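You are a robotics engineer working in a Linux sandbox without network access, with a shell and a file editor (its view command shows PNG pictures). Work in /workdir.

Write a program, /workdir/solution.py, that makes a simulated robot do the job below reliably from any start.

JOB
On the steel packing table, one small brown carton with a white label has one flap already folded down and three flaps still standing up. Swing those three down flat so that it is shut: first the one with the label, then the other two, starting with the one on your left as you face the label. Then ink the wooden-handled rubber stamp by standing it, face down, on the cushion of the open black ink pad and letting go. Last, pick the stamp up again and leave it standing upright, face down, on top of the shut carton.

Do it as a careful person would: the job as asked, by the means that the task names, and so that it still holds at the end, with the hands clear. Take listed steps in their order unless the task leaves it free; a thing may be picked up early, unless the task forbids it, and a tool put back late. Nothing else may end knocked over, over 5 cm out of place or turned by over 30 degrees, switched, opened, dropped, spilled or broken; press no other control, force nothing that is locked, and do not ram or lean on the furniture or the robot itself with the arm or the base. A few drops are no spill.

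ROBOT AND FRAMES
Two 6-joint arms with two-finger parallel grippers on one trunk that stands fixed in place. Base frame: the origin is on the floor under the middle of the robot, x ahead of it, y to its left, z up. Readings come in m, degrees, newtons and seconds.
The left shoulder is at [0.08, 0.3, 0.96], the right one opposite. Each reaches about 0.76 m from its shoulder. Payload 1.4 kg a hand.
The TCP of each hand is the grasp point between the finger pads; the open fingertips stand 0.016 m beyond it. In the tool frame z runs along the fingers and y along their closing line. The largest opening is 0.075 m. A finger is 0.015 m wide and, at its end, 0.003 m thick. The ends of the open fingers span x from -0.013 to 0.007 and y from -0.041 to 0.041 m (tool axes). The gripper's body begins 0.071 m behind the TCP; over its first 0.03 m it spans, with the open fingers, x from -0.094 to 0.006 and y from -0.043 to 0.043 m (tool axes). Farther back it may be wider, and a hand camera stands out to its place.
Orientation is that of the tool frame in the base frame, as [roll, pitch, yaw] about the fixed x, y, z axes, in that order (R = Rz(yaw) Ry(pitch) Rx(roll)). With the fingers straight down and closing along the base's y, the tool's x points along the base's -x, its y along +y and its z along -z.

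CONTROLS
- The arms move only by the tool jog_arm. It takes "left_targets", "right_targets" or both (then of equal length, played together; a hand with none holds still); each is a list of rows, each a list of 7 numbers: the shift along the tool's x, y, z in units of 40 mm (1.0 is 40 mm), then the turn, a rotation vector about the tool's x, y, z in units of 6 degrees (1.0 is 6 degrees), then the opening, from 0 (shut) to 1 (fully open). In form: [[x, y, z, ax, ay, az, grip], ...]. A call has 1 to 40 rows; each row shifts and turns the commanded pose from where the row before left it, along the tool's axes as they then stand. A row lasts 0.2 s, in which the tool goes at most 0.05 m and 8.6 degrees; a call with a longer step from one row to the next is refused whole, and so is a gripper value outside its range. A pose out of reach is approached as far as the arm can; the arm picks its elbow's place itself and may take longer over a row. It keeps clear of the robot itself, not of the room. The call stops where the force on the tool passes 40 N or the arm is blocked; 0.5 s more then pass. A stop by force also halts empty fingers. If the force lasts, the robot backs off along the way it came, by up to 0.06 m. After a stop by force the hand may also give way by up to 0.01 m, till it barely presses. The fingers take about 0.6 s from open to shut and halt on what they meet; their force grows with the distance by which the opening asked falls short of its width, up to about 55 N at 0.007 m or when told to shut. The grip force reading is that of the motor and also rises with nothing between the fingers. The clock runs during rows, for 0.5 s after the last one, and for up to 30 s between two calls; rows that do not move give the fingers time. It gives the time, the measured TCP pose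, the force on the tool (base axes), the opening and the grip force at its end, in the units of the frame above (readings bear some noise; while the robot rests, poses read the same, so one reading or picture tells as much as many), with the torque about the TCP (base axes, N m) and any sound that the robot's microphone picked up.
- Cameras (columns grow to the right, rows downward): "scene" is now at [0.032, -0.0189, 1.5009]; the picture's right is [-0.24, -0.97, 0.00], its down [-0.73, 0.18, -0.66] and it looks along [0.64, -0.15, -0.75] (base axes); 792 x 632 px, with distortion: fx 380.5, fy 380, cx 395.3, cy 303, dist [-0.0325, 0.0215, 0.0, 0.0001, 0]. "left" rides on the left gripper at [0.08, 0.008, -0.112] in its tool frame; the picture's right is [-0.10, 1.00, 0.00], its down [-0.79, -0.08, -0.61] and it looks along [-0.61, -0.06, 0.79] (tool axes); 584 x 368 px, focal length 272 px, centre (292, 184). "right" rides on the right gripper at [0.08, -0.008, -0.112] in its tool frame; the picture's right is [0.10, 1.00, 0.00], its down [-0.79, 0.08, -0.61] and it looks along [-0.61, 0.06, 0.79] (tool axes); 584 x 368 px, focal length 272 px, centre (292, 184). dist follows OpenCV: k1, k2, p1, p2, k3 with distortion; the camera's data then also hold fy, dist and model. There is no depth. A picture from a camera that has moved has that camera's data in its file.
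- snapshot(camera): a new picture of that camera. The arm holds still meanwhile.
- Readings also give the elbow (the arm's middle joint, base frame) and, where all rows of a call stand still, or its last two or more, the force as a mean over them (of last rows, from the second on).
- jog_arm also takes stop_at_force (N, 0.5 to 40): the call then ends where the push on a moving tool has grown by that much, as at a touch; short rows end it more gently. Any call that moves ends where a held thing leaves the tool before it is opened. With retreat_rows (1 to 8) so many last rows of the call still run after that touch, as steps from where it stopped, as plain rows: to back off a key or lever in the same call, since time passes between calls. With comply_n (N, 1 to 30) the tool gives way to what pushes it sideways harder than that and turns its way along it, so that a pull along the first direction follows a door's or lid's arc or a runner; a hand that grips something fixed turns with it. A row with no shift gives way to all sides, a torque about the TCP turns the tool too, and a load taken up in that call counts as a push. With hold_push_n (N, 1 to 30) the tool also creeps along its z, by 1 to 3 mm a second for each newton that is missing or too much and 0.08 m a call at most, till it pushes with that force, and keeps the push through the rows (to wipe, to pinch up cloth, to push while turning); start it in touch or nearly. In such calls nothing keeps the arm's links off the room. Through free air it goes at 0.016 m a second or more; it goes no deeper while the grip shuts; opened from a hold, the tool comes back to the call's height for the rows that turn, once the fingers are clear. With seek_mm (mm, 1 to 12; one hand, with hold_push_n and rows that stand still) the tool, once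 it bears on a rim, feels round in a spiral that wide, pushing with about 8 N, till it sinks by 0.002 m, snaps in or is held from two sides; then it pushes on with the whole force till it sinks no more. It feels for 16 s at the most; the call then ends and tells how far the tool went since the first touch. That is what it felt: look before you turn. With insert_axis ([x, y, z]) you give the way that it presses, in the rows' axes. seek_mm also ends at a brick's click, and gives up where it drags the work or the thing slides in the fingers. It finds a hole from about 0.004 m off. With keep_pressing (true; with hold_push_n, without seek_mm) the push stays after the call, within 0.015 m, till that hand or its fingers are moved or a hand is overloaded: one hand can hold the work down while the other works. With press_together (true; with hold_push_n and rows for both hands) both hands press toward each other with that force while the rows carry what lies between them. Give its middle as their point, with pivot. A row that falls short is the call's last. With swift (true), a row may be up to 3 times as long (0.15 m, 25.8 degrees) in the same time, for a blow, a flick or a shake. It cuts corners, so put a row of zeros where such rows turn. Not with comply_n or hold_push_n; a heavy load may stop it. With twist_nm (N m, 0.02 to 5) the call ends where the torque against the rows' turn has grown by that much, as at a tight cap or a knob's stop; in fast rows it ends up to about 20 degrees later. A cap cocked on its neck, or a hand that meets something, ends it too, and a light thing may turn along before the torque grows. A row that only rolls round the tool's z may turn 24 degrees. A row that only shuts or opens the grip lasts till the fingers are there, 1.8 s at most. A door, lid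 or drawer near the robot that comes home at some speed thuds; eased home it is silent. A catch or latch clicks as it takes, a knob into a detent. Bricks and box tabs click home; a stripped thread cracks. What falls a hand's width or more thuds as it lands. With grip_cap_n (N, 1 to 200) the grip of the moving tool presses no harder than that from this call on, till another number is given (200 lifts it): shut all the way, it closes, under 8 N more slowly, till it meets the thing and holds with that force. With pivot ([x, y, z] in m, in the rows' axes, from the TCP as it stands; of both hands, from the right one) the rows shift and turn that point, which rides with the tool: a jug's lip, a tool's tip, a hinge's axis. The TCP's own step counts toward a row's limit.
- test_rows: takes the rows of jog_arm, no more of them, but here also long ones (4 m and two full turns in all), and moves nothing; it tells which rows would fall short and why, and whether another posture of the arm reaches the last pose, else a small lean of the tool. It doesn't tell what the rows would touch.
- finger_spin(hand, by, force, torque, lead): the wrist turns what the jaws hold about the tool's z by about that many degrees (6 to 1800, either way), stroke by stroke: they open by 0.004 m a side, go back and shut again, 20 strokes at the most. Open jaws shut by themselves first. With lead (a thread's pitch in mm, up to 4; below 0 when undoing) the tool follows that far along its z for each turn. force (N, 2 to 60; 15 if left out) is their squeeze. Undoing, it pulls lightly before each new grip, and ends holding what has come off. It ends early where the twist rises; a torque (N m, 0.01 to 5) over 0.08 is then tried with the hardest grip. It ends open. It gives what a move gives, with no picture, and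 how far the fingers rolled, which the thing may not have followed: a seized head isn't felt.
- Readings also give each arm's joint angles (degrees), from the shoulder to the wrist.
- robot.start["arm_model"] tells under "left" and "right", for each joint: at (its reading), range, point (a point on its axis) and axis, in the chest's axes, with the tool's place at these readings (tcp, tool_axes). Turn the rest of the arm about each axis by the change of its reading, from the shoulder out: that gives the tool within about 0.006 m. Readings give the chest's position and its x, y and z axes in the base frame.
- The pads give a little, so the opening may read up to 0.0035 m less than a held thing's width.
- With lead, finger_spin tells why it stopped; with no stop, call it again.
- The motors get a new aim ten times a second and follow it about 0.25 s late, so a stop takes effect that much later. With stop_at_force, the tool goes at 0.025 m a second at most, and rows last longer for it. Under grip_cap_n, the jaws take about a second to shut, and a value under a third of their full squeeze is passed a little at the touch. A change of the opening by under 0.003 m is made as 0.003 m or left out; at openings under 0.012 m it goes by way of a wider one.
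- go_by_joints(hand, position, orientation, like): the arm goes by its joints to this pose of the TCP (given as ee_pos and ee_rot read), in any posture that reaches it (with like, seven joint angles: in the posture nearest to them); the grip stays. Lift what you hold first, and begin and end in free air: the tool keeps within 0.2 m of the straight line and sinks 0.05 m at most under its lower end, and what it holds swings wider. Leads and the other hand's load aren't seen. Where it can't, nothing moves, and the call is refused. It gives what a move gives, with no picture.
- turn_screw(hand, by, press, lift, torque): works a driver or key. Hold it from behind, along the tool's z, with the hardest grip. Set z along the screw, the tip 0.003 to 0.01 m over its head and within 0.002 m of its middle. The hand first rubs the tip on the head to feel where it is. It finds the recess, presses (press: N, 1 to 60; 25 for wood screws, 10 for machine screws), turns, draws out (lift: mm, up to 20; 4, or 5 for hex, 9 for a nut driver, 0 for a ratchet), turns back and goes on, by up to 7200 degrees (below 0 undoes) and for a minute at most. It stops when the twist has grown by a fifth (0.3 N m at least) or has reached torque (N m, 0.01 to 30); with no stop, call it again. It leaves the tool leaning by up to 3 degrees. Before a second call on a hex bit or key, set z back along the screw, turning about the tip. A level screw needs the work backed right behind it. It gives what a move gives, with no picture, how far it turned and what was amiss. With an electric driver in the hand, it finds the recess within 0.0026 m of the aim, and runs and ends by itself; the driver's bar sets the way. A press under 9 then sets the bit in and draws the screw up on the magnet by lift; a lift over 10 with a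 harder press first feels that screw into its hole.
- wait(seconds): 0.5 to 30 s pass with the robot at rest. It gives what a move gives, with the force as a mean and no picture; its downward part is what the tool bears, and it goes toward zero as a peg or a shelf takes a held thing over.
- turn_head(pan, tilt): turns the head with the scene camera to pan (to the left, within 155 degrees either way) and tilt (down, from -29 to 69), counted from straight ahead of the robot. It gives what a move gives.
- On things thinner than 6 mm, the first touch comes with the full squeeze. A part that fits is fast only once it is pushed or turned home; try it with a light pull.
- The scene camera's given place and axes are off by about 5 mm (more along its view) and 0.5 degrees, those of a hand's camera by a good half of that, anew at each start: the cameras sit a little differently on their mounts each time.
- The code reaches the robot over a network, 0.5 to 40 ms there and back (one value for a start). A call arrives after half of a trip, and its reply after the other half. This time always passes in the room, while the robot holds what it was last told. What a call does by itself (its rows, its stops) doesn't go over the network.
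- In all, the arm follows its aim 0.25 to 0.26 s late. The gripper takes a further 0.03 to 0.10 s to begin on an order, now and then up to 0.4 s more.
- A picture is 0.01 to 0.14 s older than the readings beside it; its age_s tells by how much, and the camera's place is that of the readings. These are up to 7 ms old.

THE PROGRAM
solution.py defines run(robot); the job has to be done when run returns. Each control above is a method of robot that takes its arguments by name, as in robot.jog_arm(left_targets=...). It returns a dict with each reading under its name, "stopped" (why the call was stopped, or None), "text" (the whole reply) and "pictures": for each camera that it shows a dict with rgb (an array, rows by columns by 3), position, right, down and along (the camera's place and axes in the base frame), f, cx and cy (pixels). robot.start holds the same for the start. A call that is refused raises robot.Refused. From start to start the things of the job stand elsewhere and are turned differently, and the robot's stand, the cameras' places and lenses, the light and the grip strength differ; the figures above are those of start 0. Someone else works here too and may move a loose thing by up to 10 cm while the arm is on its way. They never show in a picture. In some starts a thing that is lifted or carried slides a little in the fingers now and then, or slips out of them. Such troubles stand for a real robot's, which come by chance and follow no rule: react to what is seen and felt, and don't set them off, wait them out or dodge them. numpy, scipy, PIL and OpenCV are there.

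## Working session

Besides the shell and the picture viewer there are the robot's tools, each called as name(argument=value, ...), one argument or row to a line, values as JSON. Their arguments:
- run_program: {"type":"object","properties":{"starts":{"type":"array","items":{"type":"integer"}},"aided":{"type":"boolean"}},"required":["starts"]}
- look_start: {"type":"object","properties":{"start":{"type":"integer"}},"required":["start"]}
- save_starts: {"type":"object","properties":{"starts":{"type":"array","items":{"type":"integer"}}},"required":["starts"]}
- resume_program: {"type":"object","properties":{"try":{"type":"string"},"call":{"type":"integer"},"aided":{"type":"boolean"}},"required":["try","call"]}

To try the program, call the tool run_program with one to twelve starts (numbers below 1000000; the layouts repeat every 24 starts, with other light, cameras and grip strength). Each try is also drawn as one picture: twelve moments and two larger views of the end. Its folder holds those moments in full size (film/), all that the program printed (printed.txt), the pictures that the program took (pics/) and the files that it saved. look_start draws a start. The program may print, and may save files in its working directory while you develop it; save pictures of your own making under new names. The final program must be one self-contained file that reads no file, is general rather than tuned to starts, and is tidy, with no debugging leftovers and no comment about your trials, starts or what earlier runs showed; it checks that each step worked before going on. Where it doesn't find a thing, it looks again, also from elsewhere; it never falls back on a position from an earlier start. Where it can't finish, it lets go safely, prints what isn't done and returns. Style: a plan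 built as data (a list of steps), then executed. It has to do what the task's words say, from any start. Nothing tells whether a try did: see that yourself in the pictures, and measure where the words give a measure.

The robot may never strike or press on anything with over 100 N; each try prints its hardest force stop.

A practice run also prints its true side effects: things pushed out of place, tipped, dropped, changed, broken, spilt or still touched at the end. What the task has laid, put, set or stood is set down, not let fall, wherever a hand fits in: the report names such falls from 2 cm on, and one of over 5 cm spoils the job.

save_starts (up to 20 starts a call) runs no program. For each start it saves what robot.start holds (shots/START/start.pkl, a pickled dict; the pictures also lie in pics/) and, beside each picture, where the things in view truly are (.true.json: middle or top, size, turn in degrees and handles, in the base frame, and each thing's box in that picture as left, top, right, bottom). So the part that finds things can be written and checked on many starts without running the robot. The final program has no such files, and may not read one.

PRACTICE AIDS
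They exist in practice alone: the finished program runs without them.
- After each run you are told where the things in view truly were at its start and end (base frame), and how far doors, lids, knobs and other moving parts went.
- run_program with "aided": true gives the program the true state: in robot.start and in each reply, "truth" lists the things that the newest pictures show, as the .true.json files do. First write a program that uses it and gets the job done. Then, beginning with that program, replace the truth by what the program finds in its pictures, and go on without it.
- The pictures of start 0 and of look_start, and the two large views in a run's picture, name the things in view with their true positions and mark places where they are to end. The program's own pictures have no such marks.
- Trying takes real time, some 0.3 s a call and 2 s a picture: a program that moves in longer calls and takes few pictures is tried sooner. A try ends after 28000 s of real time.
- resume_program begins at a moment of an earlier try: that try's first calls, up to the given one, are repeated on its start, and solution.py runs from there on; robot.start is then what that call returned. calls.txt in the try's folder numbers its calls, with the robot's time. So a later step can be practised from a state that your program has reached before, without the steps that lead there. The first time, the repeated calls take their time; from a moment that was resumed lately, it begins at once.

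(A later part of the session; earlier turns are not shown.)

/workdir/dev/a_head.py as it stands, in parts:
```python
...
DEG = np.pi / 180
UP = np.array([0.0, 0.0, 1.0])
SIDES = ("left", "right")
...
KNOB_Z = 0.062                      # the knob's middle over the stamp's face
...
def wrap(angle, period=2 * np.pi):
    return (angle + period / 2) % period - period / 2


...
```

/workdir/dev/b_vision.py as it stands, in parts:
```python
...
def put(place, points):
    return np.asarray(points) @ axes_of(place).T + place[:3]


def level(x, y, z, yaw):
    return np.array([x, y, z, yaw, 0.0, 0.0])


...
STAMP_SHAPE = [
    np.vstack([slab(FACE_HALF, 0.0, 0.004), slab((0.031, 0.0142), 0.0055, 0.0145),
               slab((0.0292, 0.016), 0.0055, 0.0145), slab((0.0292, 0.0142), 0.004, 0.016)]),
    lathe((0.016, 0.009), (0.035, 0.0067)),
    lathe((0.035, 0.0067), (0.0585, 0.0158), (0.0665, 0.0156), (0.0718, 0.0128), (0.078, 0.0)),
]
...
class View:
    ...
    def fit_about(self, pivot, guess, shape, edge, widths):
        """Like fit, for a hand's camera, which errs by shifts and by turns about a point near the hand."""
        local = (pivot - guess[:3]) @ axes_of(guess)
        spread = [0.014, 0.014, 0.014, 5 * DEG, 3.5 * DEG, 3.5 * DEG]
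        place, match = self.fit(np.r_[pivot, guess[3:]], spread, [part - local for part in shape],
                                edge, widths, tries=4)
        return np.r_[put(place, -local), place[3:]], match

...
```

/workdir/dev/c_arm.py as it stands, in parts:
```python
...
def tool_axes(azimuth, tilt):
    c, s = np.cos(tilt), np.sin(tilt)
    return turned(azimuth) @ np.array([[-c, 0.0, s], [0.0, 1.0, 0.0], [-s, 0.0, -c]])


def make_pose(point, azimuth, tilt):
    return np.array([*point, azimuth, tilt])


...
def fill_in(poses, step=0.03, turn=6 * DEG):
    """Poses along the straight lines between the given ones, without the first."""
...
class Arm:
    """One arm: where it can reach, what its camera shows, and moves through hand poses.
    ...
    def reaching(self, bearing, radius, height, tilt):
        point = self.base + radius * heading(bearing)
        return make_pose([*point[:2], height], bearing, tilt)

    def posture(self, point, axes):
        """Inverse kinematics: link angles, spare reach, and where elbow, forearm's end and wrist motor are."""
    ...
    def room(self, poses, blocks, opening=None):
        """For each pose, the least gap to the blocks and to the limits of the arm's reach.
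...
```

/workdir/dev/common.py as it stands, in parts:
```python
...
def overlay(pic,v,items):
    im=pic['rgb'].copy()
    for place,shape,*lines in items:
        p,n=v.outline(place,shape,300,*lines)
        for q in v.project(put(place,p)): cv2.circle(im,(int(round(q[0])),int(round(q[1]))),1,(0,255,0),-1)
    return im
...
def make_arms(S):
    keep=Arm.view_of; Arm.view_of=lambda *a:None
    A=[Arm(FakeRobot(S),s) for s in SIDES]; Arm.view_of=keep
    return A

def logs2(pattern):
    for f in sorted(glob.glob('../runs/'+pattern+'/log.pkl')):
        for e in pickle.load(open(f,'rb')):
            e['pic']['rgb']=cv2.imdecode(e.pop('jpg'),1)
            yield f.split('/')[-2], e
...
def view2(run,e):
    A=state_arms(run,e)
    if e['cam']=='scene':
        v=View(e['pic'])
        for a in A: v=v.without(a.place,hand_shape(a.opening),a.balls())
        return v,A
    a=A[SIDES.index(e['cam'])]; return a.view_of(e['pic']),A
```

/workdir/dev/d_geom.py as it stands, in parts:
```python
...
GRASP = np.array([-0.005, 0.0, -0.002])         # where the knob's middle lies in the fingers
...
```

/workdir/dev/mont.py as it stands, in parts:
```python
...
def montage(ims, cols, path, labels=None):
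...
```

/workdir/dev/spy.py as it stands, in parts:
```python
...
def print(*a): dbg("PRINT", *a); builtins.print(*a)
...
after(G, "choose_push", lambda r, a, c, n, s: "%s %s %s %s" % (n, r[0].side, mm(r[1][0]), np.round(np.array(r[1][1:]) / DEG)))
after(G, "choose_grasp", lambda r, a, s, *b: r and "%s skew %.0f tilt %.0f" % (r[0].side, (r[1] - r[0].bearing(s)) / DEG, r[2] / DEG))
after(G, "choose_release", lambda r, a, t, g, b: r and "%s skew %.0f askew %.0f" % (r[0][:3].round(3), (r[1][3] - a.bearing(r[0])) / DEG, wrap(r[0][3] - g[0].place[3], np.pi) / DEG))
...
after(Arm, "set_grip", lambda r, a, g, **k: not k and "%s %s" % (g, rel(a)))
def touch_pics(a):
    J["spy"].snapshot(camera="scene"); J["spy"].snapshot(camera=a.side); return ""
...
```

resume_program(
  try="011_start5027",
  call=63,
)

```text
start 5027: the program ran to its end; ended at 109 s after 3 calls; force stops 0; side effects: none; picture: runs/012_start5027/film.png
truly, at the start (base frame, m): printed parcel carton front flap middle [0.468, -0.098, 1.048], turned to -1.7 degrees (shut 90.0, open -10.0); printed parcel carton left flap middle [0.562, -0.006, 1.049], turned to -0.0 degrees (shut 90.0, open -10.0); printed parcel carton right flap middle [0.57, -0.183, 1.049], turned to -1.0 degrees (shut 90.0, open -10.0); rubber stamp middle [0.42, 0.221, 0.839], turned 38.0 degrees; ink pad top [0.637, 0.166, 0.814], turned -48.0 degrees; printed parcel carton middle [0.566, -0.094, 0.901], turned -88.0 degrees; snack catalogue middle [0.454, 0.377, 0.811], turned -88.0 degrees; snack catalogue middle [0.454, 0.374, 0.807], turned -87.0 degrees; snack catalogue middle [0.454, 0.371, 0.802], turned -85.0 degrees; ink pad middle [0.664, 0.19, 0.808], turned -48.0 degrees; printed parcel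 carton back flap middle [0.613, -0.092, 0.999], turned to 90.0 degrees (shut 90.0, open -10.0); long parcel carton left flap middle [0.532, -0.564, 1.049], turned to 1.4 degrees (shut 90.0, open -10.0); long parcel carton middle [0.539, -0.651, 0.901], turned -85.0 degrees; long parcel carton front flap middle [0.429, -0.66, 1.047], turned to -10.0 degrees (shut 90.0, open -10.0)
truly, at the end (base frame, m): printed parcel carton front flap middle [0.519, -0.096, 0.997], turned to 92.6 degrees (shut 90.0, open -10.0); printed parcel carton left flap middle [0.565, -0.053, 1.002], turned to 90.2 degrees (shut 90.0, open -10.0); printed parcel carton right flap middle [0.568, -0.135, 1.003], turned to 88.2 degrees (shut 90.0, open -10.0); rubber stamp middle [0.42, 0.221, 0.839], turned 38.0 degrees; ink pad top [0.637, 0.166, 0.814], turned -48.0 degrees; printed parcel carton middle [0.566, -0.094, 0.901], turned -88.0 degrees; snack catalogue middle [0.454, 0.377, 0.811], turned -88.0 degrees; snack catalogue middle [0.454, 0.374, 0.807], turned -87.0 degrees; snack catalogue middle [0.454, 0.371, 0.802], turned -85.0 degrees; long parcel carton front flap middle [0.429, -0.66, 1.047], turned to -10.0 degrees (shut 90.0, open -10.0); long parcel carton left flap middle [0.532, -0.564, 1.049], turned to 1.4 degrees (shut 90.0, open -10.0); long parcel carton middle [0.539, -0.651, 0.901], turned -85.0 degrees; long parcel carton right flap middle [0.547, -0.739, 1.049], turned to 0.0 degrees (shut 90.0, open -10.0); ink pad middle [0.664, 0.19, 0.808], turned -48.0 degrees
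truly, parts that move: printed parcel carton front flap turns from 90 (shut) to -10 (open) degrees: -1.7 at the start, -1.7 to 92.6 on the way, 92.6 at the end; printed parcel carton left flap turns from 90 (shut) to -10 (open) degrees: -0 at the start, -0 to 90.2 on the way, 90.2 at the end; printed parcel carton right flap turns from 90 (shut) to -10 (open) degrees: -1 at the start, -1 to 88.3 on the way, 88.2 at the end; printed parcel carton back flap turns from 90 (shut) to -10 (open) degrees: 90 at the start, 90 to 90.2 on the way, 90.2 at the end; long parcel carton left flap turns from 90 (shut) to -10 (open) degrees: 1.4 at the start, 1.4 to 1.4 on the way, 1.4 at the end; long parcel carton front flap turns from 90 (shut) to -10 (open) degrees: -10 at the start, -10 to -10 on the way, -10 at the end; long parcel carton right flap turns from 90 (shut) to -10 (open) degrees: 0 at the start, 0 to 0 on the way, 0 at the end; rice cracker case front flap turns from 90 (shut) to -10 (open) degrees: 97.2 at the start, 97.2 to 97.2 on the way, 97.2 at the end
 out of reach, approached as far as the arm can: row 11 (row 11: the arm would meet the robot's body; short by 0.025 m and 6.0 degrees)\nright_ee_pos: [0.1996, -0.5407, 1.0041]\nright_ee_rot: [-179.9, 20.1, 120.0]\nright_ft_force: [0.5, 1.6, -0.5]\nright_ft_torque: [-0.06, -0.03, -0.03]\nright_grip_width: 0.0\nright_grip_force: 37.5\nright_joint angles: [-59.8, -7.4, 0.0, 105.9, 61.4, 90.2, 0.2]\nright_elbow: [0.0529, -0.288, 1.2221]\nleft joints allow a turn about the tool's z of: [130.0, -130.0]\nchest position: [0.0, 0.0002, 0.9601]\nchest axes: [[1.0, 0.0, 0.0], [0.0, 1.0, 0.0], [0.0, 0.0, 1.0]]\nhead pan, tilt: [5.0, 48.1]", 'time_s': 107.8, 'left_ee_pos': [0.2759, 0.3086, 0.9389], 'left_ee_rot': [-179.8, 34.3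, -176.2], 'left_ft_force': [1.2, 0.9, 0.3], 'left_ft_torque': [-0.01, 0.02, -0.03], 'left_grip_width': 0.0742, 'left_grip_force': 0.1, 'left_joint angles': [-1.9, -35.9, 0.0, 142.3, 39.3, 90.9, 1.6], 'left_elbow': [-0.075, 0.296, 1.1742], 'left hand out of reach, approached as far as the arm can': "row 11 (row 11: the arm would meet the robot's body; short by 0.025 m and 6.0 degrees)", 'right_ee_pos': [0.1996, -0.5407, 1.0041], 'right_ee_rot': [-179.9, 20.1, 120.0], 'right_ft_force': [0.5, 1.6, -0.5], 'right_ft_torque': [-0.06, -0.03, -0.03], 'right_grip_width': 0.0, 'right_grip_force': 37.5, 'right_joint angles': [-59.8, -7.4, 0.0, 105.9, 61.4, 90.2, 0.2], 'right_elbow': [0.0529, -0.288, 1.2221], "left joints allow a turn about the tool's z of": [130.0, -130.0], 'chest position': [0.0, 0.0002, 0.9601], 'chest axes': [[1.0, 0.0, 0.0], [0.0, 1.0, 0.0], [0.0, 0.0, 1.0]], 'head pan, tilt': [5.0, 48.1]}
time_s: 108.8
left_ee_pos: [0.2758, 0.3085, 0.9388]
left_ee_rot: [-179.8, 34.3, -176.2]
left_ft_force: [0.9, 1.2, 1.1]
left_mean force: [1.04, 0.97, 1.52]
left_ft_torque: [-0.04, 0.06, -0.05]
left_grip_width: 0.0742
left_grip_force: 0.0
left_joint angles: [-1.8, -35.9, 0.0, 142.3, 39.3, 90.9, 1.6]
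left_elbow: [-0.075, 0.296, 1.1742]
right_ee_pos: [0.1996, -0.5407, 1.0041]
right_ee_rot: [-179.9, 20.1, 120.0]
right_ft_force: [0.1, 2.0, -2.0]
right_mean force: [-0.18, 1.84, -1.54]
right_ft_torque: [-0.01, -0.01, -0.02]
right_grip_width: 0.0
right_grip_force: 37.6
right_joint angles: [-59.8, -7.4, 0.0, 105.9, 61.4, 90.2, 0.2]
right_elbow: [0.0529, -0.288, 1.2221]
left joints allow a turn about the tool's z of: [130.0, -130.0]
chest position: [0.0, 0.0002, 0.9601]
chest axes: [[1.0, 0.0, 0.0], [0.0, 1.0, 0.0], [0.0, 0.0, 1.0]]
head pan, tilt: [5.0, 48.1]
```

```bash
cd /workdir; cat runs/012_start5027/printed.txt | cut -c1-1200 | head -30
```

```text
14 [[ 0.208  0.519  0.994  0.949  0.374]
 [ 0.215  0.495  0.987  0.85   0.399]
 [ 0.223  0.472  0.981  0.752  0.424]
 [ 0.23   0.449  0.975  0.653  0.449]
 [ 0.238  0.425  0.968  0.555  0.474]
 [ 0.245  0.402  0.962  0.456  0.499]
 [ 0.253  0.378  0.956  0.358  0.524]
 [ 0.261  0.355  0.949  0.259  0.549]
 [ 0.268  0.332  0.943  0.161  0.573]
 [ 0.276  0.308  0.936  0.062  0.598]
 [ 0.283  0.285  0.93  -0.036  0.623]
 [ 0.291  0.262  0.924 -0.135  0.648]
 [ 0.298  0.238  0.917 -0.233  0.673]
 [ 0.306  0.215  0.911 -0.332  0.698]]
{'stopped': None, 'text': "left hand would fall short: row 10, 11 (row 10: the arm would meet the robot's body; short by 0.007 m and 2.0 degrees; another posture of the arm reaches the last pose)", 'left hand would fall short': "row 10, 11 (row 10: the arm would meet the robot's body; short by 0.007 m and 2.0 degrees; another posture of the arm reaches the last pose)"}
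{'stopped': None, 'text': "time_s: 107.8\nleft_ee_pos: [0.2759, 0.3086, 0.9389]\nleft_ee_rot: [-179.8, 34.3, -176.2]\nleft_ft_force: [1.2, 0.9, 0.3]\nleft_ft_torque: [-0.01, 0.02, -0.03]\nleft_grip_width: 0.0742\nleft_grip_force: 0.1\nleft_joint angles: [-1.9, -35.9, 0.0, 142.3, 39.3, 90.9, 1.6]\nleft_elbow: [-0.075, 0.296, 1.1742]\nleft hand out of reach, approached as far as the arm can: row 11 (row 11: the arm would meet the robot's body; short by 0.025 m and 6.0 degrees)\nright_ee_pos: [0.1996, -0.5407, 1.0041]\nright_ee_rot: [-179.9, 20.1, 120.0]\nright_ft_force: [0.5, 1.6, -0.5]\nright_ft_torque: [-0.06, -0.03, -0.03]\nright_grip_width: 0.0\nright_grip_force: 37.5\nright_joint angles: [-59.8, -7.4, 0.0, 105.9, 61.4, 90.2, 0.2]\nright_elbow: [0.0529, -0.288, 1.2221]\nleft joints allow a turn about the tool's z of: [130.0, -130.0]\nchest position: [0.0, 0.0002, 0.9601]\nchest axes: [[1.0, 0.0, 0.0], [0.0, 1.0, 0.0], [0.0, 0.0, 1.0]]\nhead pan, tilt: [5.0, 48.1]", 'time_s': 107.8, 'left_ee_pos': [0.2759, 0.3086, 0.9389], 'left_ee_rot': [-179.8, 34.3, -176.2], 'left_ft_force': [1.2, 0.9, 0.3], 'left_ft_torque': [-0.01, 0.02, -0.03], 'left_grip_width': 0.0742, 'left_grip_force': 0
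time_s: 108.8
left_ee_pos: [0.2758, 0.3085, 0.9388]
left_ee_rot: [-179.8, 34.3, -176.2]
left_ft_force: [0.9, 1.2, 1.1]
left_mean force: [1.04, 0.97, 1.52]
left_ft_torque: [-0.04, 0.06, -0.05]
left_grip_width: 0.0742
left_grip_force: 0.0
left_joint angles: [-1.8, -35.9, 0.0, 142.3, 39.3, 90.9, 1.6]
left_elbow: [-0.075, 0.296, 1.1742]
right_ee_pos: [0.1996, -0.5407, 1.0041]
right_ee_rot: [-179.9, 20.1, 120.0]
right_ft_force: [0.1, 2.0, -2.0]
right_mean force: [-0.18, 1.84, -1.54]
```

```bash
cd /workdir; ls runs/010_start2024/pics | grep png | tr '\n' ' '; cat runs/010_start2024/printed.txt | cut -c1-300; cat dev/mont.py; sed -n '/choose_grasp/,$p' runs/011_start2024/out.txt | grep -E "choose|set_grip|take_stamp|sink|down|correct" | cut -c1-200
```

```text
000_left.png 000_right.png 000_scene.png 008_scene.png 009_scene.png 012_scene.png 013_left.png 016_left.png 018_left.png 020_left.png 022_left.png 024_left.png 026_left.png 028_left.png 031_left.png 033_left.png 035_left.png 037_left.png 042_scene.png 043_scene.png 046_scene.png 062_scene.png 063_scene.png 066_scene.png 082_scene.png 083_scene.png 086_scene.png 091_left.png 094_left.png 098_left.png 108_scene.png 123_left.png 126_scene.png 127_scene.png 130_scene.png 133_left.png 136_left.png 139_left.png 152_scene.png 155_scene.png 158_scene.png 161_scene.png 164_scene.png 167_scene.png 170_scene.png 172_scene.png 174_scene.png 176_scene.png 178_scene.png 180_scene.png 182_scene.png 184_scene.png 186_scene.png 188_scene.png stand the stamp on the carton: the left arm was stopped: stopped in row 4 (left hand): the held thing left the tool; the commanded pose is now the measured one
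stand the stamp on the carton: the stamp is not to be seen
stand the stamp on the carton: the stamp is not to be seen
stand the stamp on the carton: the stamp is not to be seen
stand the stamp on the carton: the stamp is not to be seen
Not done: stand the stamp on the carton
import numpy as np, cv2
def montage(ims, cols, path, labels=None):
    h=max(i.shape[0] for i in ims); w=max(i.shape[1] for i in ims)
    rows=(len(ims)+cols-1)//cols
    M=np.zeros((rows*h,cols*w,3),np.uint8)
    for k,i in enumerate(ims):
        i=np.ascontiguousarray(i).copy()
        if labels: cv2.putText(i,str(labels[k]),(3,14),0,0.45,(255,0,0),1)
        M[k//cols*h:k//cols*h+i.shape[0],k%cols*w:k%cols*w+i.shape[1]]=i
    cv2.imwrite(path,M[...,::-1])
  [68] choose_grasp left skew -20 tilt 60
  [73] correct left [-3  3  7] -> [0 6 8]
  [77] correct left [ 1 -2 -2] -> [1 4 6]
  [80] correct left [ 0  1 -1] -> [2 5 5]
  [84] set_grip 0.0 knob-read(tool) [ -6   0 -13] yaw 53 tilt 0 open 0.0293 lag [ 1  0 -2]
  [86] take_stamp knob-read(tool) [ -5  -1 -13] yaw 53 tilt 2 open 0.0293 lag [ -6   0 -12] (19s)
  [86] choose_release [0.765 0.306 0.814] skew 0 askew 0
  [101] sink off [0 0] True z 0.871 knob-read(tool) [ -5   1 -11] yaw 71 tilt 1 open 0.0293 lag [8 1 8] true margin 11 (5s)
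  [102] set_grip 1.0 knob-read(tool) [-17   0  -9] yaw 71 tilt 0 open 0.0749 lag [ 0  1 -1]
  [104] set_stamp_down [0.751 0.301 0.814 1.239 0.    0.   ] tilt 0 aimed [-4 -2] true margin 12 (12s)
  [107] choose_grasp left skew 0 tilt 65
  [112] correct left [-11   0   0] -> [-9  4  6]
  [115] correct left [ 3 -1 -3] -> [-6  4  3]
  [118] correct left [ 2  0 -2] -> [-4  3  1]
  [124] set_grip 0.0 knob-read(tool) [  7  -2 -13] yaw 71 tilt 0 open 0.0274 lag [ -2   0 -11]
  [125] take_stamp knob-read(tool) [  8   0 -14] yaw 71 tilt 1 open 0.0274 lag [ -3  -2 -23] (18s)
  [125] choose_release [0.629 0.073 1.003] skew 0 askew 45
  [148] sink off [-3  1] True z 1.067 knob-read(tool) [  6  -4 -15] yaw 48 tilt 1 open 0.0274 lag [ 4 -3  8] true margin -248 (6s)
  [149] set_grip 1.0 knob-read(tool) [ -2  -5 -13] yaw 48 tilt 0 open 0.0749 lag [-1  0  1]
  [151] set_stamp_down [0.614 0.073 1.003 0.838 0.    0.   ] tilt 0 aimed [0 4]  (16s)
```

View /workdir/runs/010_start2024/film.png

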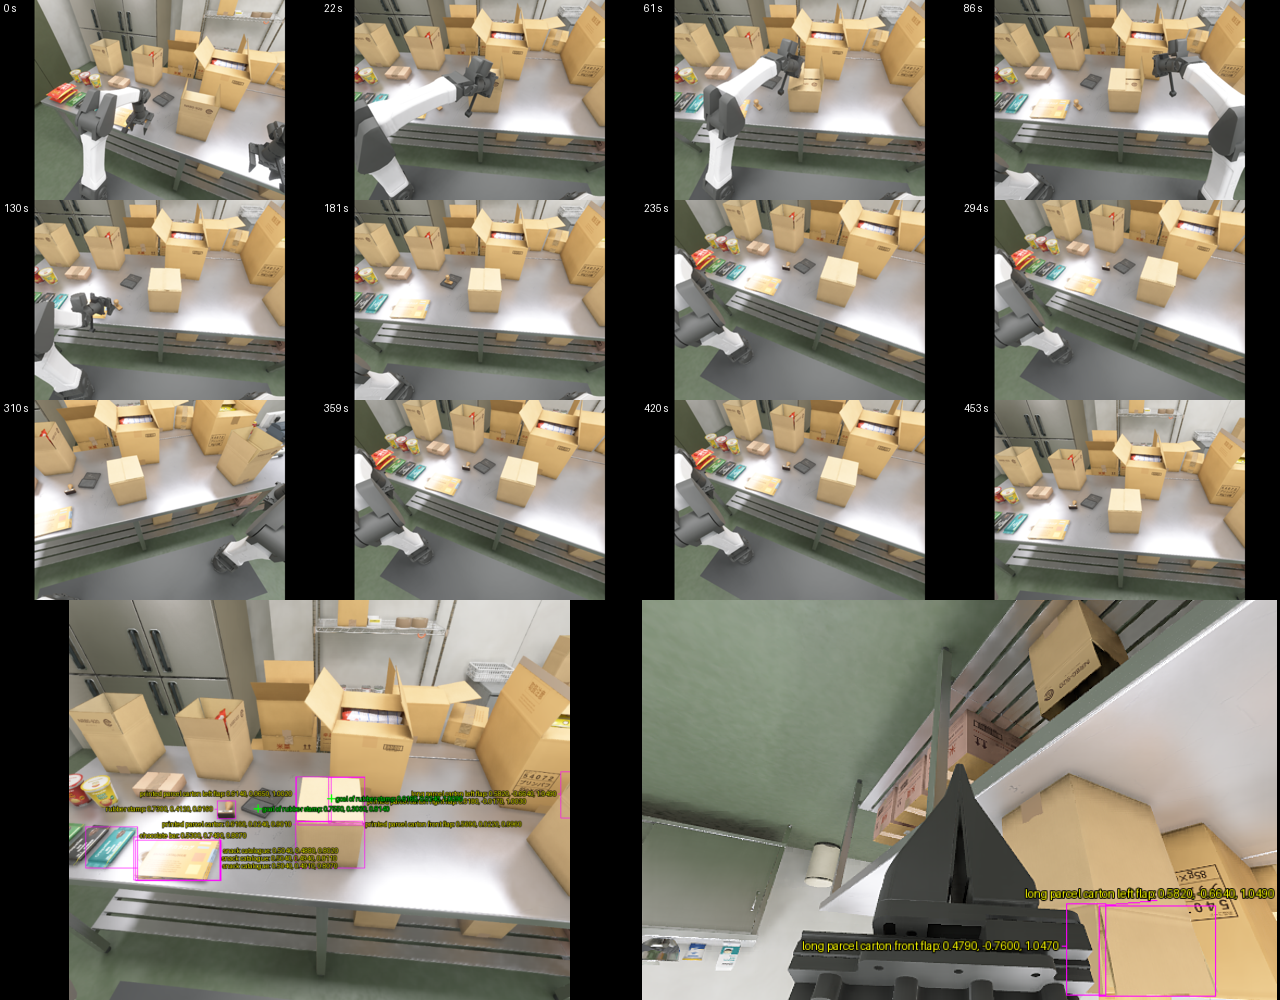

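```bash
cd /workdir/dev; python - <<'E'
import cv2
from mont import montage
d='../runs/010_start2024/pics/'
R=lambda n:cv2.imread(d+n)[...,::-1]
a=R('152_scene.png'); b=R('155_scene.png')
montage([R('136_left.png'),R('139_left.png'),cv2.resize(a[210:302,180:326],None,fx=4,fy=4,interpolation=cv2.INTER_CUBIC),cv2.resize(b[170:262,290:436],None,fx=4,fy=4,interpolation=cv2.INTER_CUBIC)],2,'../pics/x.png')
E
```

```text
(no output)
```

View /workdir/pics/x.png

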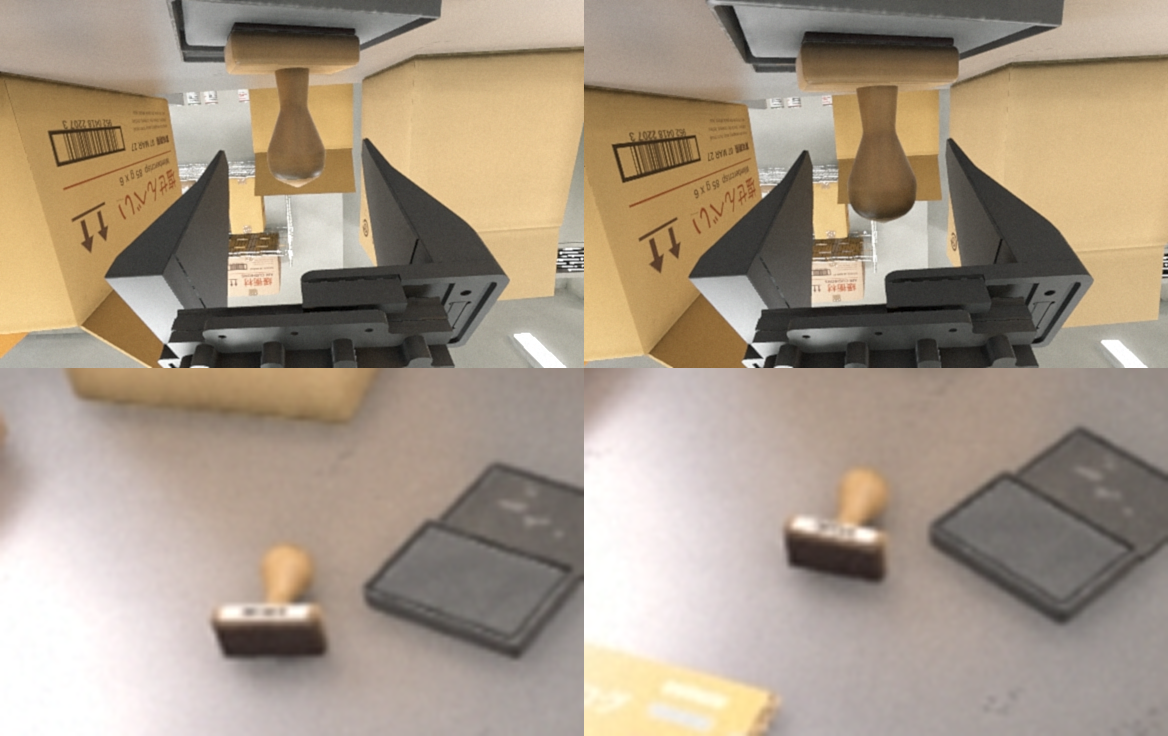

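```bash
cd /workdir/dev; cat > m15.py <<'E'
from common import *
ims=[];lab=[]
for run,e in logs2(sys.argv[1]):
    if e['label']=='touch_pics' and e['cam']!='scene':
        v,A=view2(run,e); a=A[SIDES.index(e['cam'])]
        g=level(*(put(a.place,GRASP)-KNOB_Z*UP),a.aim[3]+e['state']['twist'])
        seen,m=v.fit_about(put(g,KNOB_Z*UP),g,STAMP_SHAPE,brown_edge,(10,6,3.5,2,1.3))
        k=(put(seen,KNOB_Z*UP)-a.point)@a.axes
        print(run,e['call'],'tilt %.0f'%(a.aim[4]/DEG),'m %.2f'%m,'knob(tool)',(k*1000).round(),'turn',np.round(wrap(seen[3:]-g[3:])/DEG),'open',a.opening,flush=True)
        ims.append(overlay(e['pic'],v,[(seen,STAMP_SHAPE)])[:300,130:450]);lab.append('%s %d'%(run[9:],e['call']))
montage(ims[:16],4,'../pics/x.png',lab[:16])
E
python m15.py '011*'; python m15.py '009*' | cut -c1-120; python m15.py '011*' >/dev/null
```

```text
011_start1023 92 tilt 40 m 0.47 knob(tool) [-3. -0. -3.] turn [2. 0. 0.] open 0.0292
011_start1023 139 tilt 60 m 0.54 knob(tool) [-2. -0. -6.] turn [-2.  0.  1.] open 0.0289
011_start2024 101 tilt 60 m 0.43 knob(tool) [-10.  -1.   2.] turn [-4. -0.  7.] open 0.0293
011_start2024 148 tilt 65 m 0.52 knob(tool) [ 6. -1. -2.] turn [-2. -0.  7.] open 0.0274
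011_start3025 89 tilt 40 m 0.54 knob(tool) [-5. -1. -3.] turn [-1. -4. -4.] open 0.0288
011_start3025 130 tilt 60 m 0.43 knob(tool) [-4. -1. -5.] turn [-1.  3. -3.] open 0.0283
011_start5027 116 tilt 40 m 0.50 knob(tool) [-11.  -2.   4.] turn [ 2.  3. -0.] open 0.0282
011_start5027 204 tilt 55 m 0.45 knob(tool) [-2. -0. -2.] turn [-1. -1.  3.] open 0.0282
011_start5027 251 tilt 65 m 0.49 knob(tool) [-3.  0.  1.] turn [ 2. -3. -4.] open 0.0291
009_start14 97 tilt 40 m 0.49 knob(tool) [-10.  -0.  -2.] turn [-1.  1.  0.] open 0.0294
009_start14 143 tilt 45 m 0.59 knob(tool) [-2.  0. -5.] turn [0. 2. 1.] open 0.0294
009_start15 95 tilt 40 m 0.49 knob(tool) [-4. -1. -3.] turn [ 1. -0.  2.] open 0.0293
009_start15 142 tilt 55 m 0.60 knob(tool) [-4. -0. -9.] turn [-1.  0.  2.] open 0.0291
009_start16 102 tilt 40 m 0.49 knob(tool) [-14.   1.   5.] turn [1. 3. 8.] open 0.0295
009_start16 154 tilt 55 m 0.52 knob(tool) [ -5.   1. -11.] turn [1. 1. 2.] open 0.0288
009_start17 88 tilt 55 m 0.44 knob(tool) [-9. -1. 12.] turn [-2.  0.  1.] open 0.0296
009_start17 131 tilt 55 m 0.54 knob(tool) [  1.  -1. -10.] turn [ 1. -1. -2.] open 0.0289
009_start18 100 tilt 50 m 0.45 knob(tool) [-5. -0.  4.] turn [-1.  4.  3.] open 0.0292
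009_start18 145 tilt 60 m 0.53 knob(tool) [-2. -1. -3.] turn [-0. -5. -2.] open 0.0294
009_start20 108 tilt 50 m 0.48 knob(tool) [-9. -2.  1.] turn [ 2.  1. -0.] open 0.0296
009_start20 154 tilt 60 m 0.52 knob(tool) [-0. -2.  2.] turn [2. 3. 1.] open 0.0292
009_start21 95 tilt 40 m 0.56 knob(tool) [-11.  -2.   1.] turn [-1. -1.  5.] open 0.0288
009_start21 144 tilt 50 m 0.60 knob(tool) [-1. -0. -2.] turn [-1.  2.  2.] open 0.0297
009_start8 103 tilt 60 m 0.41 knob(tool) [-14.  -2.   4.] turn [-2. -1.  6.] open 0.0294
009_start8 144 tilt 65 m 0.57 knob(tool) [ 2. -1.  8.] turn [-0. -1.  6.] open 0.0299
```

View /workdir/pics/x.png

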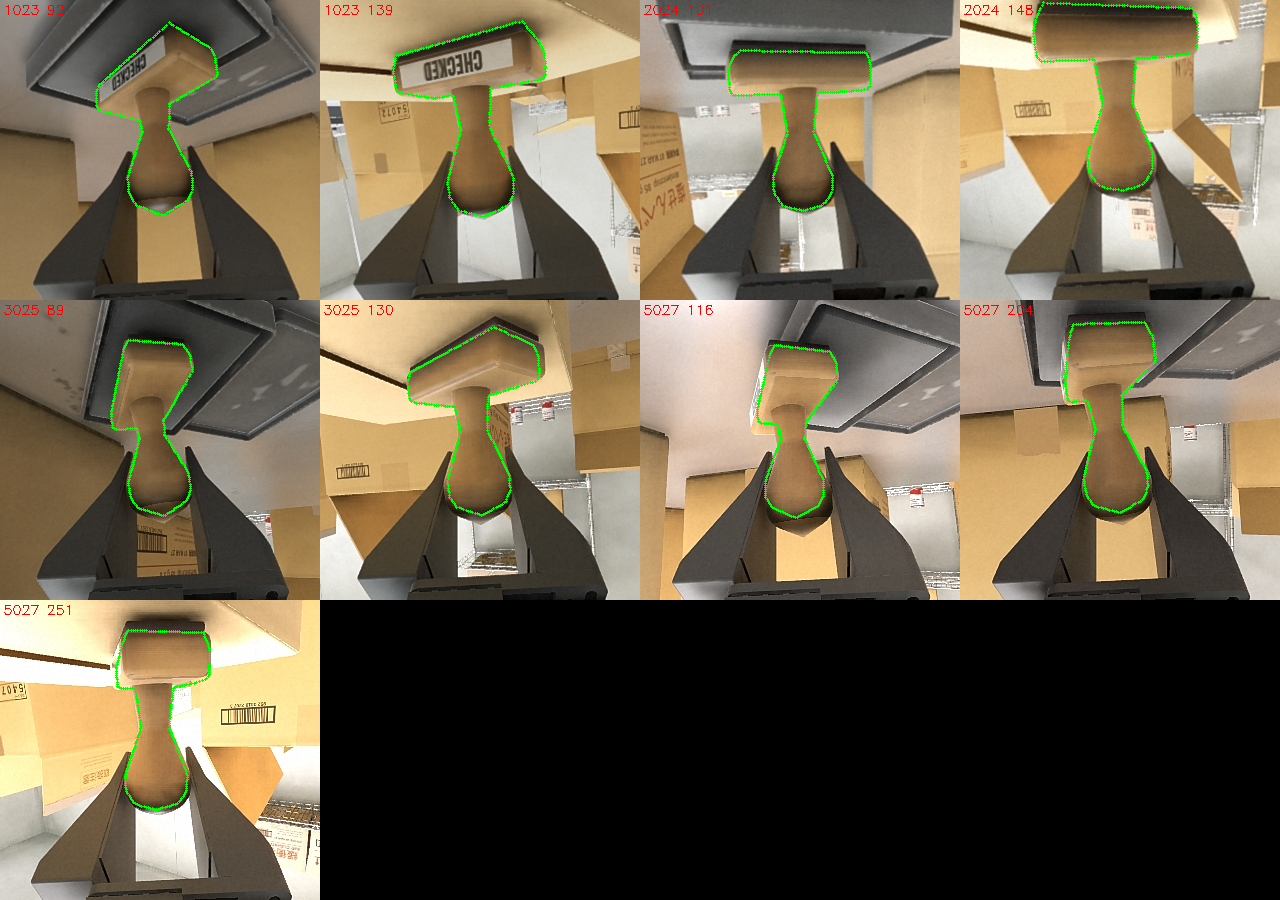

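```bash
cd /workdir/dev; cat a_head.py b_vision.py c_arm.py > ../solution.py; cat >> ../solution.py <<'E'
import pickle,re
def run(robot):
    arm=Arm(robot,"left"); rng=np.random.default_rng(1); out=[]
    print(np.round(arm.range/DEG), arm.lengths, arm.base, arm.wrist)
    for k in range(420):
        b=rng.uniform(-75,75)*DEG; z=rng.uniform(0.83,1.12); t=rng.uniform(-30,75)*DEG; s=rng.uniform(-70,70)*DEG*(k%3>0)
        P=lambda r: make_pose(arm.reaching(b,r,z,t)[:3],b+s,t)
        path=fill_in([arm.aim,arm.reaching(0,0.42,1.0,30*DEG),arm.reaching(b,0.42,1.0,30*DEG),P(0.44)],0.15,20*DEG)
        n0=len(path); path+=[P(r) for r in np.arange(0.42,0.08,-0.02)]
        if len(path)>40: continue
        rows=[]; aim,aim_axes=arm.aim,arm.aim_axes
        for pose in path:
            axes = tool_axes(*pose[3:])
            rows.append([*map(float, aim_axes.T @ (pose[:3] - aim[:3]) / 0.04), *map(float, Rotation.from_matrix(aim_axes.T @ axes).as_rotvec() / (6 * DEG)), 1.0])
            aim, aim_axes = pose, axes
        try: r=robot.test_rows(left_targets=rows)
        except robot.Refused as e: print(e); continue
        out.append((n0,path,r['text']))
    pickle.dump(out,open('probe.pkl','wb'))
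E
```

```text
(no output)
```

run_program(
  starts=[0],
  aided=true,
)

```text
start 0: the program ran to its end; ended at 13 s after 420 calls; force stops 0; side effects: none; picture: runs/013_start0/film.png
truly, at the start (base frame, m): printed parcel carton front flap middle [0.418, -0.287, 1.048], turned to -1.7 degrees (shut 90.0, open -10.0); printed parcel carton left flap middle [0.512, -0.195, 1.049], turned to -0.0 degrees (shut 90.0, open -10.0); printed parcel carton right flap middle [0.52, -0.372, 1.049], turned to -1.0 degrees (shut 90.0, open -10.0); rubber stamp middle [0.41, -0.118, 0.839], turned -29.0 degrees; ink pad top [0.564, -0.038, 0.814], turned -90.0 degrees; printed parcel carton middle [0.516, -0.283, 0.901], turned -88.0 degrees; snack catalogue middle [0.404, 0.187, 0.811], turned -88.0 degrees; snack catalogue middle [0.404, 0.184, 0.807], turned -87.0 degrees; snack catalogue middle [0.404, 0.181, 0.802], turned -85.0 degrees; long parcel carton left flap middle [0.482, -0.664, 1.049], turned to 1.4 degrees (shut 90.0, open -10.0); long parcel carton front flap middle [0.379, -0.76, 1.047], turned to -10.0 degrees (shut 90.0, open -10.0); printed parcel carton back flap middle [0.563, -0.281, 0.999], turned to 90.0 degrees (shut 90.0, open -10.0); can of sweet red beans middle [0.558, -0.281, 0.861], turned -90.0 degrees; long parcel carton middle [0.489, -0.751, 0.901], turned -85.0 degrees
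truly, at the end (base frame, m): printed parcel carton front flap middle [0.418, -0.287, 1.048], turned to -1.7 degrees (shut 90.0, open -10.0); printed parcel carton left flap middle [0.512, -0.195, 1.049], turned to -0.0 degrees (shut 90.0, open -10.0); printed parcel carton right flap middle [0.52, -0.372, 1.049], turned to -1.0 degrees (shut 90.0, open -10.0); rubber stamp middle [0.41, -0.118, 0.839], turned -29.0 degrees; ink pad top [0.564, -0.038, 0.814], turned -90.0 degrees; printed parcel carton middle [0.516, -0.283, 0.901], turned -88.0 degrees; snack catalogue middle [0.404, 0.187, 0.811], turned -88.0 degrees; snack catalogue middle [0.404, 0.184, 0.807], turned -87.0 degrees; snack catalogue middle [0.404, 0.181, 0.802], turned -85.0 degrees; long parcel carton left flap middle [0.482, -0.664, 1.049], turned to 1.4 degrees (shut 90.0, open -10.0); long parcel carton front flap middle [0.379, -0.76, 1.047], turned to -10.0 degrees (shut 90.0, open -10.0); printed parcel carton back flap middle [0.563, -0.281, 0.999], turned to 90.0 degrees (shut 90.0, open -10.0); can of sweet red beans middle [0.558, -0.281, 0.861], turned -90.0 degrees; long parcel carton middle [0.489, -0.751, 0.901], turned -85.0 degrees
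truly, parts that move: printed parcel carton front flap turns from 90 (shut) to -10 (open) degrees: -1.7 at the start, -1.7 to -1.7 on the way, -1.7 at the end; printed parcel carton left flap turns from 90 (shut) to -10 (open) degrees: -0 at the start, -0 to -0 on the way, -0 at the end; printed parcel carton right flap turns from 90 (shut) to -10 (open) degrees: -1 at the start, -1 to -1 on the way, -1 at the end; long parcel carton left flap turns from 90 (shut) to -10 (open) degrees: 1.4 at the start, 1.4 to 1.4 on the way, 1.4 at the end; long parcel carton front flap turns from 90 (shut) to -10 (open) degrees: -10 at the start, -10 to -10 on the way, -10 at the end; printed parcel carton back flap turns from 90 (shut) to -10 (open) degrees: 90 at the start, 90 to 90 on the way, 90 at the end
[[-148.  173.]
 [ -88.  118.]
 [   2.  175.]
 [ -88.   88.]
 [   2.  178.]
 [-118.  118.]] [0.02000025 0.26404339 0.25217046 0.07400005] [0.0601 0.2999 0.9599] [-4.39127208e-02  4.77632930e-05 -1.66308628e-01]
```

```bash
cd /workdir/dev; cat > t_body.py <<'E'
from common import *
import re,collections
P=pickle.load(open('../runs/013_start0/probe.pkl','rb'))
S=pickle.load(open('../shots/0/start.pkl','rb')); arm=make_arms(S)[0]
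why=collections.Counter(); good=[];bad=[]
for n0,path,text in P:
    m=re.search(r'\(row (\d+): ([^;]*);',text)
    if not m: why['ok']+=1; good+=path[n0:]; continue
    k=int(m.group(1))-1; why[m.group(2), k<n0]+=1
    if k>=n0: good+=path[n0:k]
    bad.append((path[k],m.group(2)))
for k in why.items(): print(k)
pickle.dump((good,bad),open('body.pkl','wb'))
def info(p):
    ax=tool_axes(*p[3:]); ang,sp,ends=arm.posture(p[:3],ax); j=arm.at+arm.sense*wrap(ang-arm.zero)
    cam=p[:3]+ax@[0.085,0,-0.118]
    return j/DEG,cam,ends
np.set_printoptions(precision=2,suppress=True,linewidth=200)
for p,w in bad[:45]:
    j,cam,ends=info(p); print(w[:34].ljust(34),p[:3],np.round(p[3:]/DEG),j.round(),'cam',cam,'room %.3f'%arm.room([p],[])[0])
E
python t_body.py
```

```text
(('joint 4 at its end (1 is at the shoulder)', True), 149)
(("the arm would meet the robot's body", False), 152)
('ok', 45)
(('joint 4 at its end (1 is at the shoulder)', False), 53)
(('joint 3 at its end (1 is at the shoulder)', False), 7)
(("the arm would meet the robot's body", True), 5)
(('joint 6 at its end (1 is at the shoulder)', False), 7)
(('joint 2, 3 at its end (1 is at the shoulder)', False), 1)
(('joint 4, 6 at its end (1 is at the shoulder)', False), 1)
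joint 4 at its end (1 is at the sh [0.49 0.31 1.07] [2. 0.] [ -2.  52.  14. 114.  90.  -0.] cam [0.41 0.31 1.19] room -0.090
the arm would meet the robot's bod [0.24 0.21 0.95] [-41.  57.] [ 12. -63. 157.  34.  66. -17.] cam [0.13 0.3  0.95] room 0.064
the arm would meet the robot's bod [0.32 0.33 0.84] [13. 49.] [ -4. -20. 169. -18.  96.   6.] cam [0.18 0.3  0.85] room 0.021
joint 4 at its end (1 is at the sh [0.46 0.11 1.06] [-26.   2.] [ 26.  53.  14. 111.  90.  -0.] cam [0.38 0.15 1.17] room -0.081
joint 4 at its end (1 is at the sh [ 0.31 -0.06  0.95] [-88.  -9.] [ 59.  66.  14. 108.  94. -29.] cam [0.31 0.01 1.08] room -0.069
the arm would meet the robot's bod [0.16 0.37 0.91] [105.  21.] [-29. -39. 145.  69. 110.  75.] cam [0.19 0.26 0.99] room 0.068
joint 4 at its end (1 is at the sh [ 0.34 -0.04  1.11] [-105.   24.] [ 48.  45.  14. 108.  70. -54.] cam [0.37 0.08 1.18] room -0.070
joint 4 at its end (1 is at the sh [0.21 0.35 1.06] [77. 34.] [  2. -28. 109.  92. 124.  77.] cam [0.18 0.22 1.1 ] room -0.013
joint 4 at its end (1 is at the sh [0.17 0.34 1.08] [-12.  32.] [-42. -40. 108.  92.  64. -49.] cam [0.04 0.37 1.13] room -0.013
joint 4 at its end (1 is at the sh [ 0.36 -0.01  1.03] [-76.  10.] [ 47.  52.  14. 105.  85. -28.] cam [0.33 0.09 1.13] room -0.059
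joint 4 at its end (1 is at the sh [0.13 0.4  1.08] [49. 62.] [-178.  -45.  126.  148.   46. -149.] cam [0.04 0.29 1.06] room -0.211
the arm would meet the robot's bod [0.23 0.19 0.83] [-34.  38.] [ 34. -34. 169.   8.  90.  -0.] cam [0.11 0.27 0.87] room 0.021
joint 4 at its end (1 is at the sh [0.34 0.64 0.91] [70. -7.] [-53.  69.  14. 104.  88.  17.] cam [0.32 0.57 1.04] room -0.056
joint 4 at its end (1 is at the sh [0.36 0.61 1.07] [44.  1.] [-46.  52.  14. 114.  90.  -2.] cam [0.3  0.55 1.19] room -0.089
the arm would meet the robot's bod [0.15 0.45 0.95] [59. 32.] [-59. -43. 141.  51.  90.  -0.] cam [0.08 0.34 1.01] room 0.120
joint 4 at its end (1 is at the sh [0.26 0.4  1.1 ] [80. 57.] [  5. -19. 102.  90. 147.  82.] cam [0.23 0.25 1.09] room -0.006
the arm would meet the robot's bod [0.17 0.35 0.9 ] [-16.  51.] [ -81.  -43.  156.   76.   40. -101.] cam [0.03 0.39 0.91] room 0.043
the arm would meet the robot's bod [0.27 0.54 0.85] [50. 57.] [-50.  -5. 163. -35.  90.  -0.] cam [0.17 0.43 0.84] room 0.041
the arm would meet the robot's bod [0.17 0.26 0.92] [-64.  43.] [-23. -46. 149.  75.  47. -86.] cam [0.11 0.39 0.95] room 0.047
the arm would meet the robot's bod [0.19 0.26 0.83] [-27.  -2.] [ 18.  -6. 147.  41.  90.  -8.] cam [0.12 0.3  0.95] room 0.098
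joint 4 at its end (1 is at the sh [ 0.29 -0.08  1.01] [-59.  10.] [ 59.  55.  14. 102.  90.  -0.] cam [0.23 0.01 1.12] room -0.047
the arm would meet the robot's bod [0.24 0.38 0.96] [42. 61.] [  3. -64. 158.  33. 128.  25.] cam [0.14 0.28 0.94] room 0.060
the arm would meet the robot's bod [0.13 0.37 0.93] [ 4. 27.] [-65. -52. 145.  73.  66. -58.] cam [-0.    0.36  1.  ] room 0.052
the arm would meet the robot's bod [0.1  0.43 0.9 ] [74. -3.] [-74. -14. 136.  61.  90.  -0.] cam [0.08 0.36 1.02] room 0.093
joint 4 at its end (1 is at the sh [0.19 0.21 1.05] [-88.  43.] [  6. -31. 114.  90.  47. -80.] cam [0.18 0.35 1.08] room -0.008
the arm would meet the robot's bod [0.25 0.24 0.95] [-25.  40.] [ 15. -46. 145.  42.  84.  -7.] cam [0.12 0.3  0.99] room 0.105
joint 4 at its end (1 is at the sh [0.49 0.24 0.95] [-39.  -6.] [ 11.  65.  14. 107.  93. -27.] cam [0.44 0.29 1.08] room -0.067
the arm would meet the robot's bod [0.16 0.24 0.92] [-22.   3.] [ 30. -27. 138.  66.  90.   8.] cam [0.08 0.27 1.03] room 0.077
joint 4 at its end (1 is at the sh [ 0.25 -0.09  0.98] [-102.    2.] [ 66.  56.  22. 101.  89. -36.] cam [ 0.27 -0.    1.09] room -0.045
joint 4 at its end (1 is at the sh [0.5  0.31 1.06] [1. 1.] [ -1.  54.  14. 112.  90.  -0.] cam [0.41 0.31 1.17] room -0.083
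joint 3 at its end (1 is at the sh [0.34 0.32 0.87] [-10.  71.] [-18. -14. 179. -54.  64.  -9.] cam [0.2  0.34 0.83] room -0.016
joint 4 at its end (1 is at the sh [0.43 0.08 1.05] [-9. -1.] [ 29.  54.  14. 113.  90.  20.] cam [0.35 0.09 1.17] room -0.088
joint 4 at its end (1 is at the sh [ 0.36 -0.02  0.94] [-47.  -6.] [ 47.  66.  14. 106.  90.  -0.] cam [0.31 0.03 1.07] room -0.063
joint 4 at its end (1 is at the sh [0.19 0.26 1.11] [11. 36.] [ 35. -36.  99.  90. 114.  39.] cam [0.06 0.23 1.16] room -0.008
the arm would meet the robot's bod [0.18 0.31 0.92] [65. 12.] [ -7. -36. 142.  68. 100.  57.] cam [0.13 0.21 1.02] room 0.070
the arm would meet the robot's bod [0.17 0.34 0.94] [22. 10.] [-21. -35. 137.  68.  90.   0.] cam [0.08 0.3  1.04] room 0.070
joint 4 at its end (1 is at the sh [0.1  0.17 0.97] [-103.   72.] [  -6.  -31.  150.  105.   26. -137.] cam [0.13 0.3  0.93] room -0.067
joint 4 at its end (1 is at the sh [0.41 0.57 0.96] [37. -8.] [-37.  65.  14. 109.  90.  -0.] cam [0.36 0.53 1.09] room -0.074
the arm would meet the robot's bod [0.13 0.09 0.92] [-106.   75.] [ 32. -43. 169.   8.  22. -42.] cam [0.16 0.22 0.87] room 0.019
the arm would meet the robot's bod [0.17 0.44 1.01] [71. 55.] [-28. -59. 141.  52. 124.  28.] cam [0.12 0.31 1.  ] room 0.103
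joint 4 at its end (1 is at the sh [0.47 0.15 1.03] [-21.  -8.] [ 21.  58.  14. 116.  90.  -0.] cam [0.4  0.17 1.16] room -0.099
joint 4 at its end (1 is at the sh [0.47 0.16 0.98] [-48.  -5.] [ 23.  62.  14. 109.  92. -26.] cam [0.42 0.21 1.1 ] room -0.073
the arm would meet the robot's bod [0.28 0.34 0.94] [24. 53.] [  4. -52. 155.  27. 112.  18.] cam [0.14 0.28 0.95] room 0.069
joint 4 at its end (1 is at the sh [0.38 0.59 0.92] [ 94. -12.] [-50.  63.  24. 101.  82.  44.] cam [0.39 0.53 1.06] room -0.045
the arm would meet the robot's bod [0.13 0.11 0.88] [-70.  41.] [ 70. -47. 161.  25.  90.  -0.] cam [0.08 0.24 0.92] room 0.049
```

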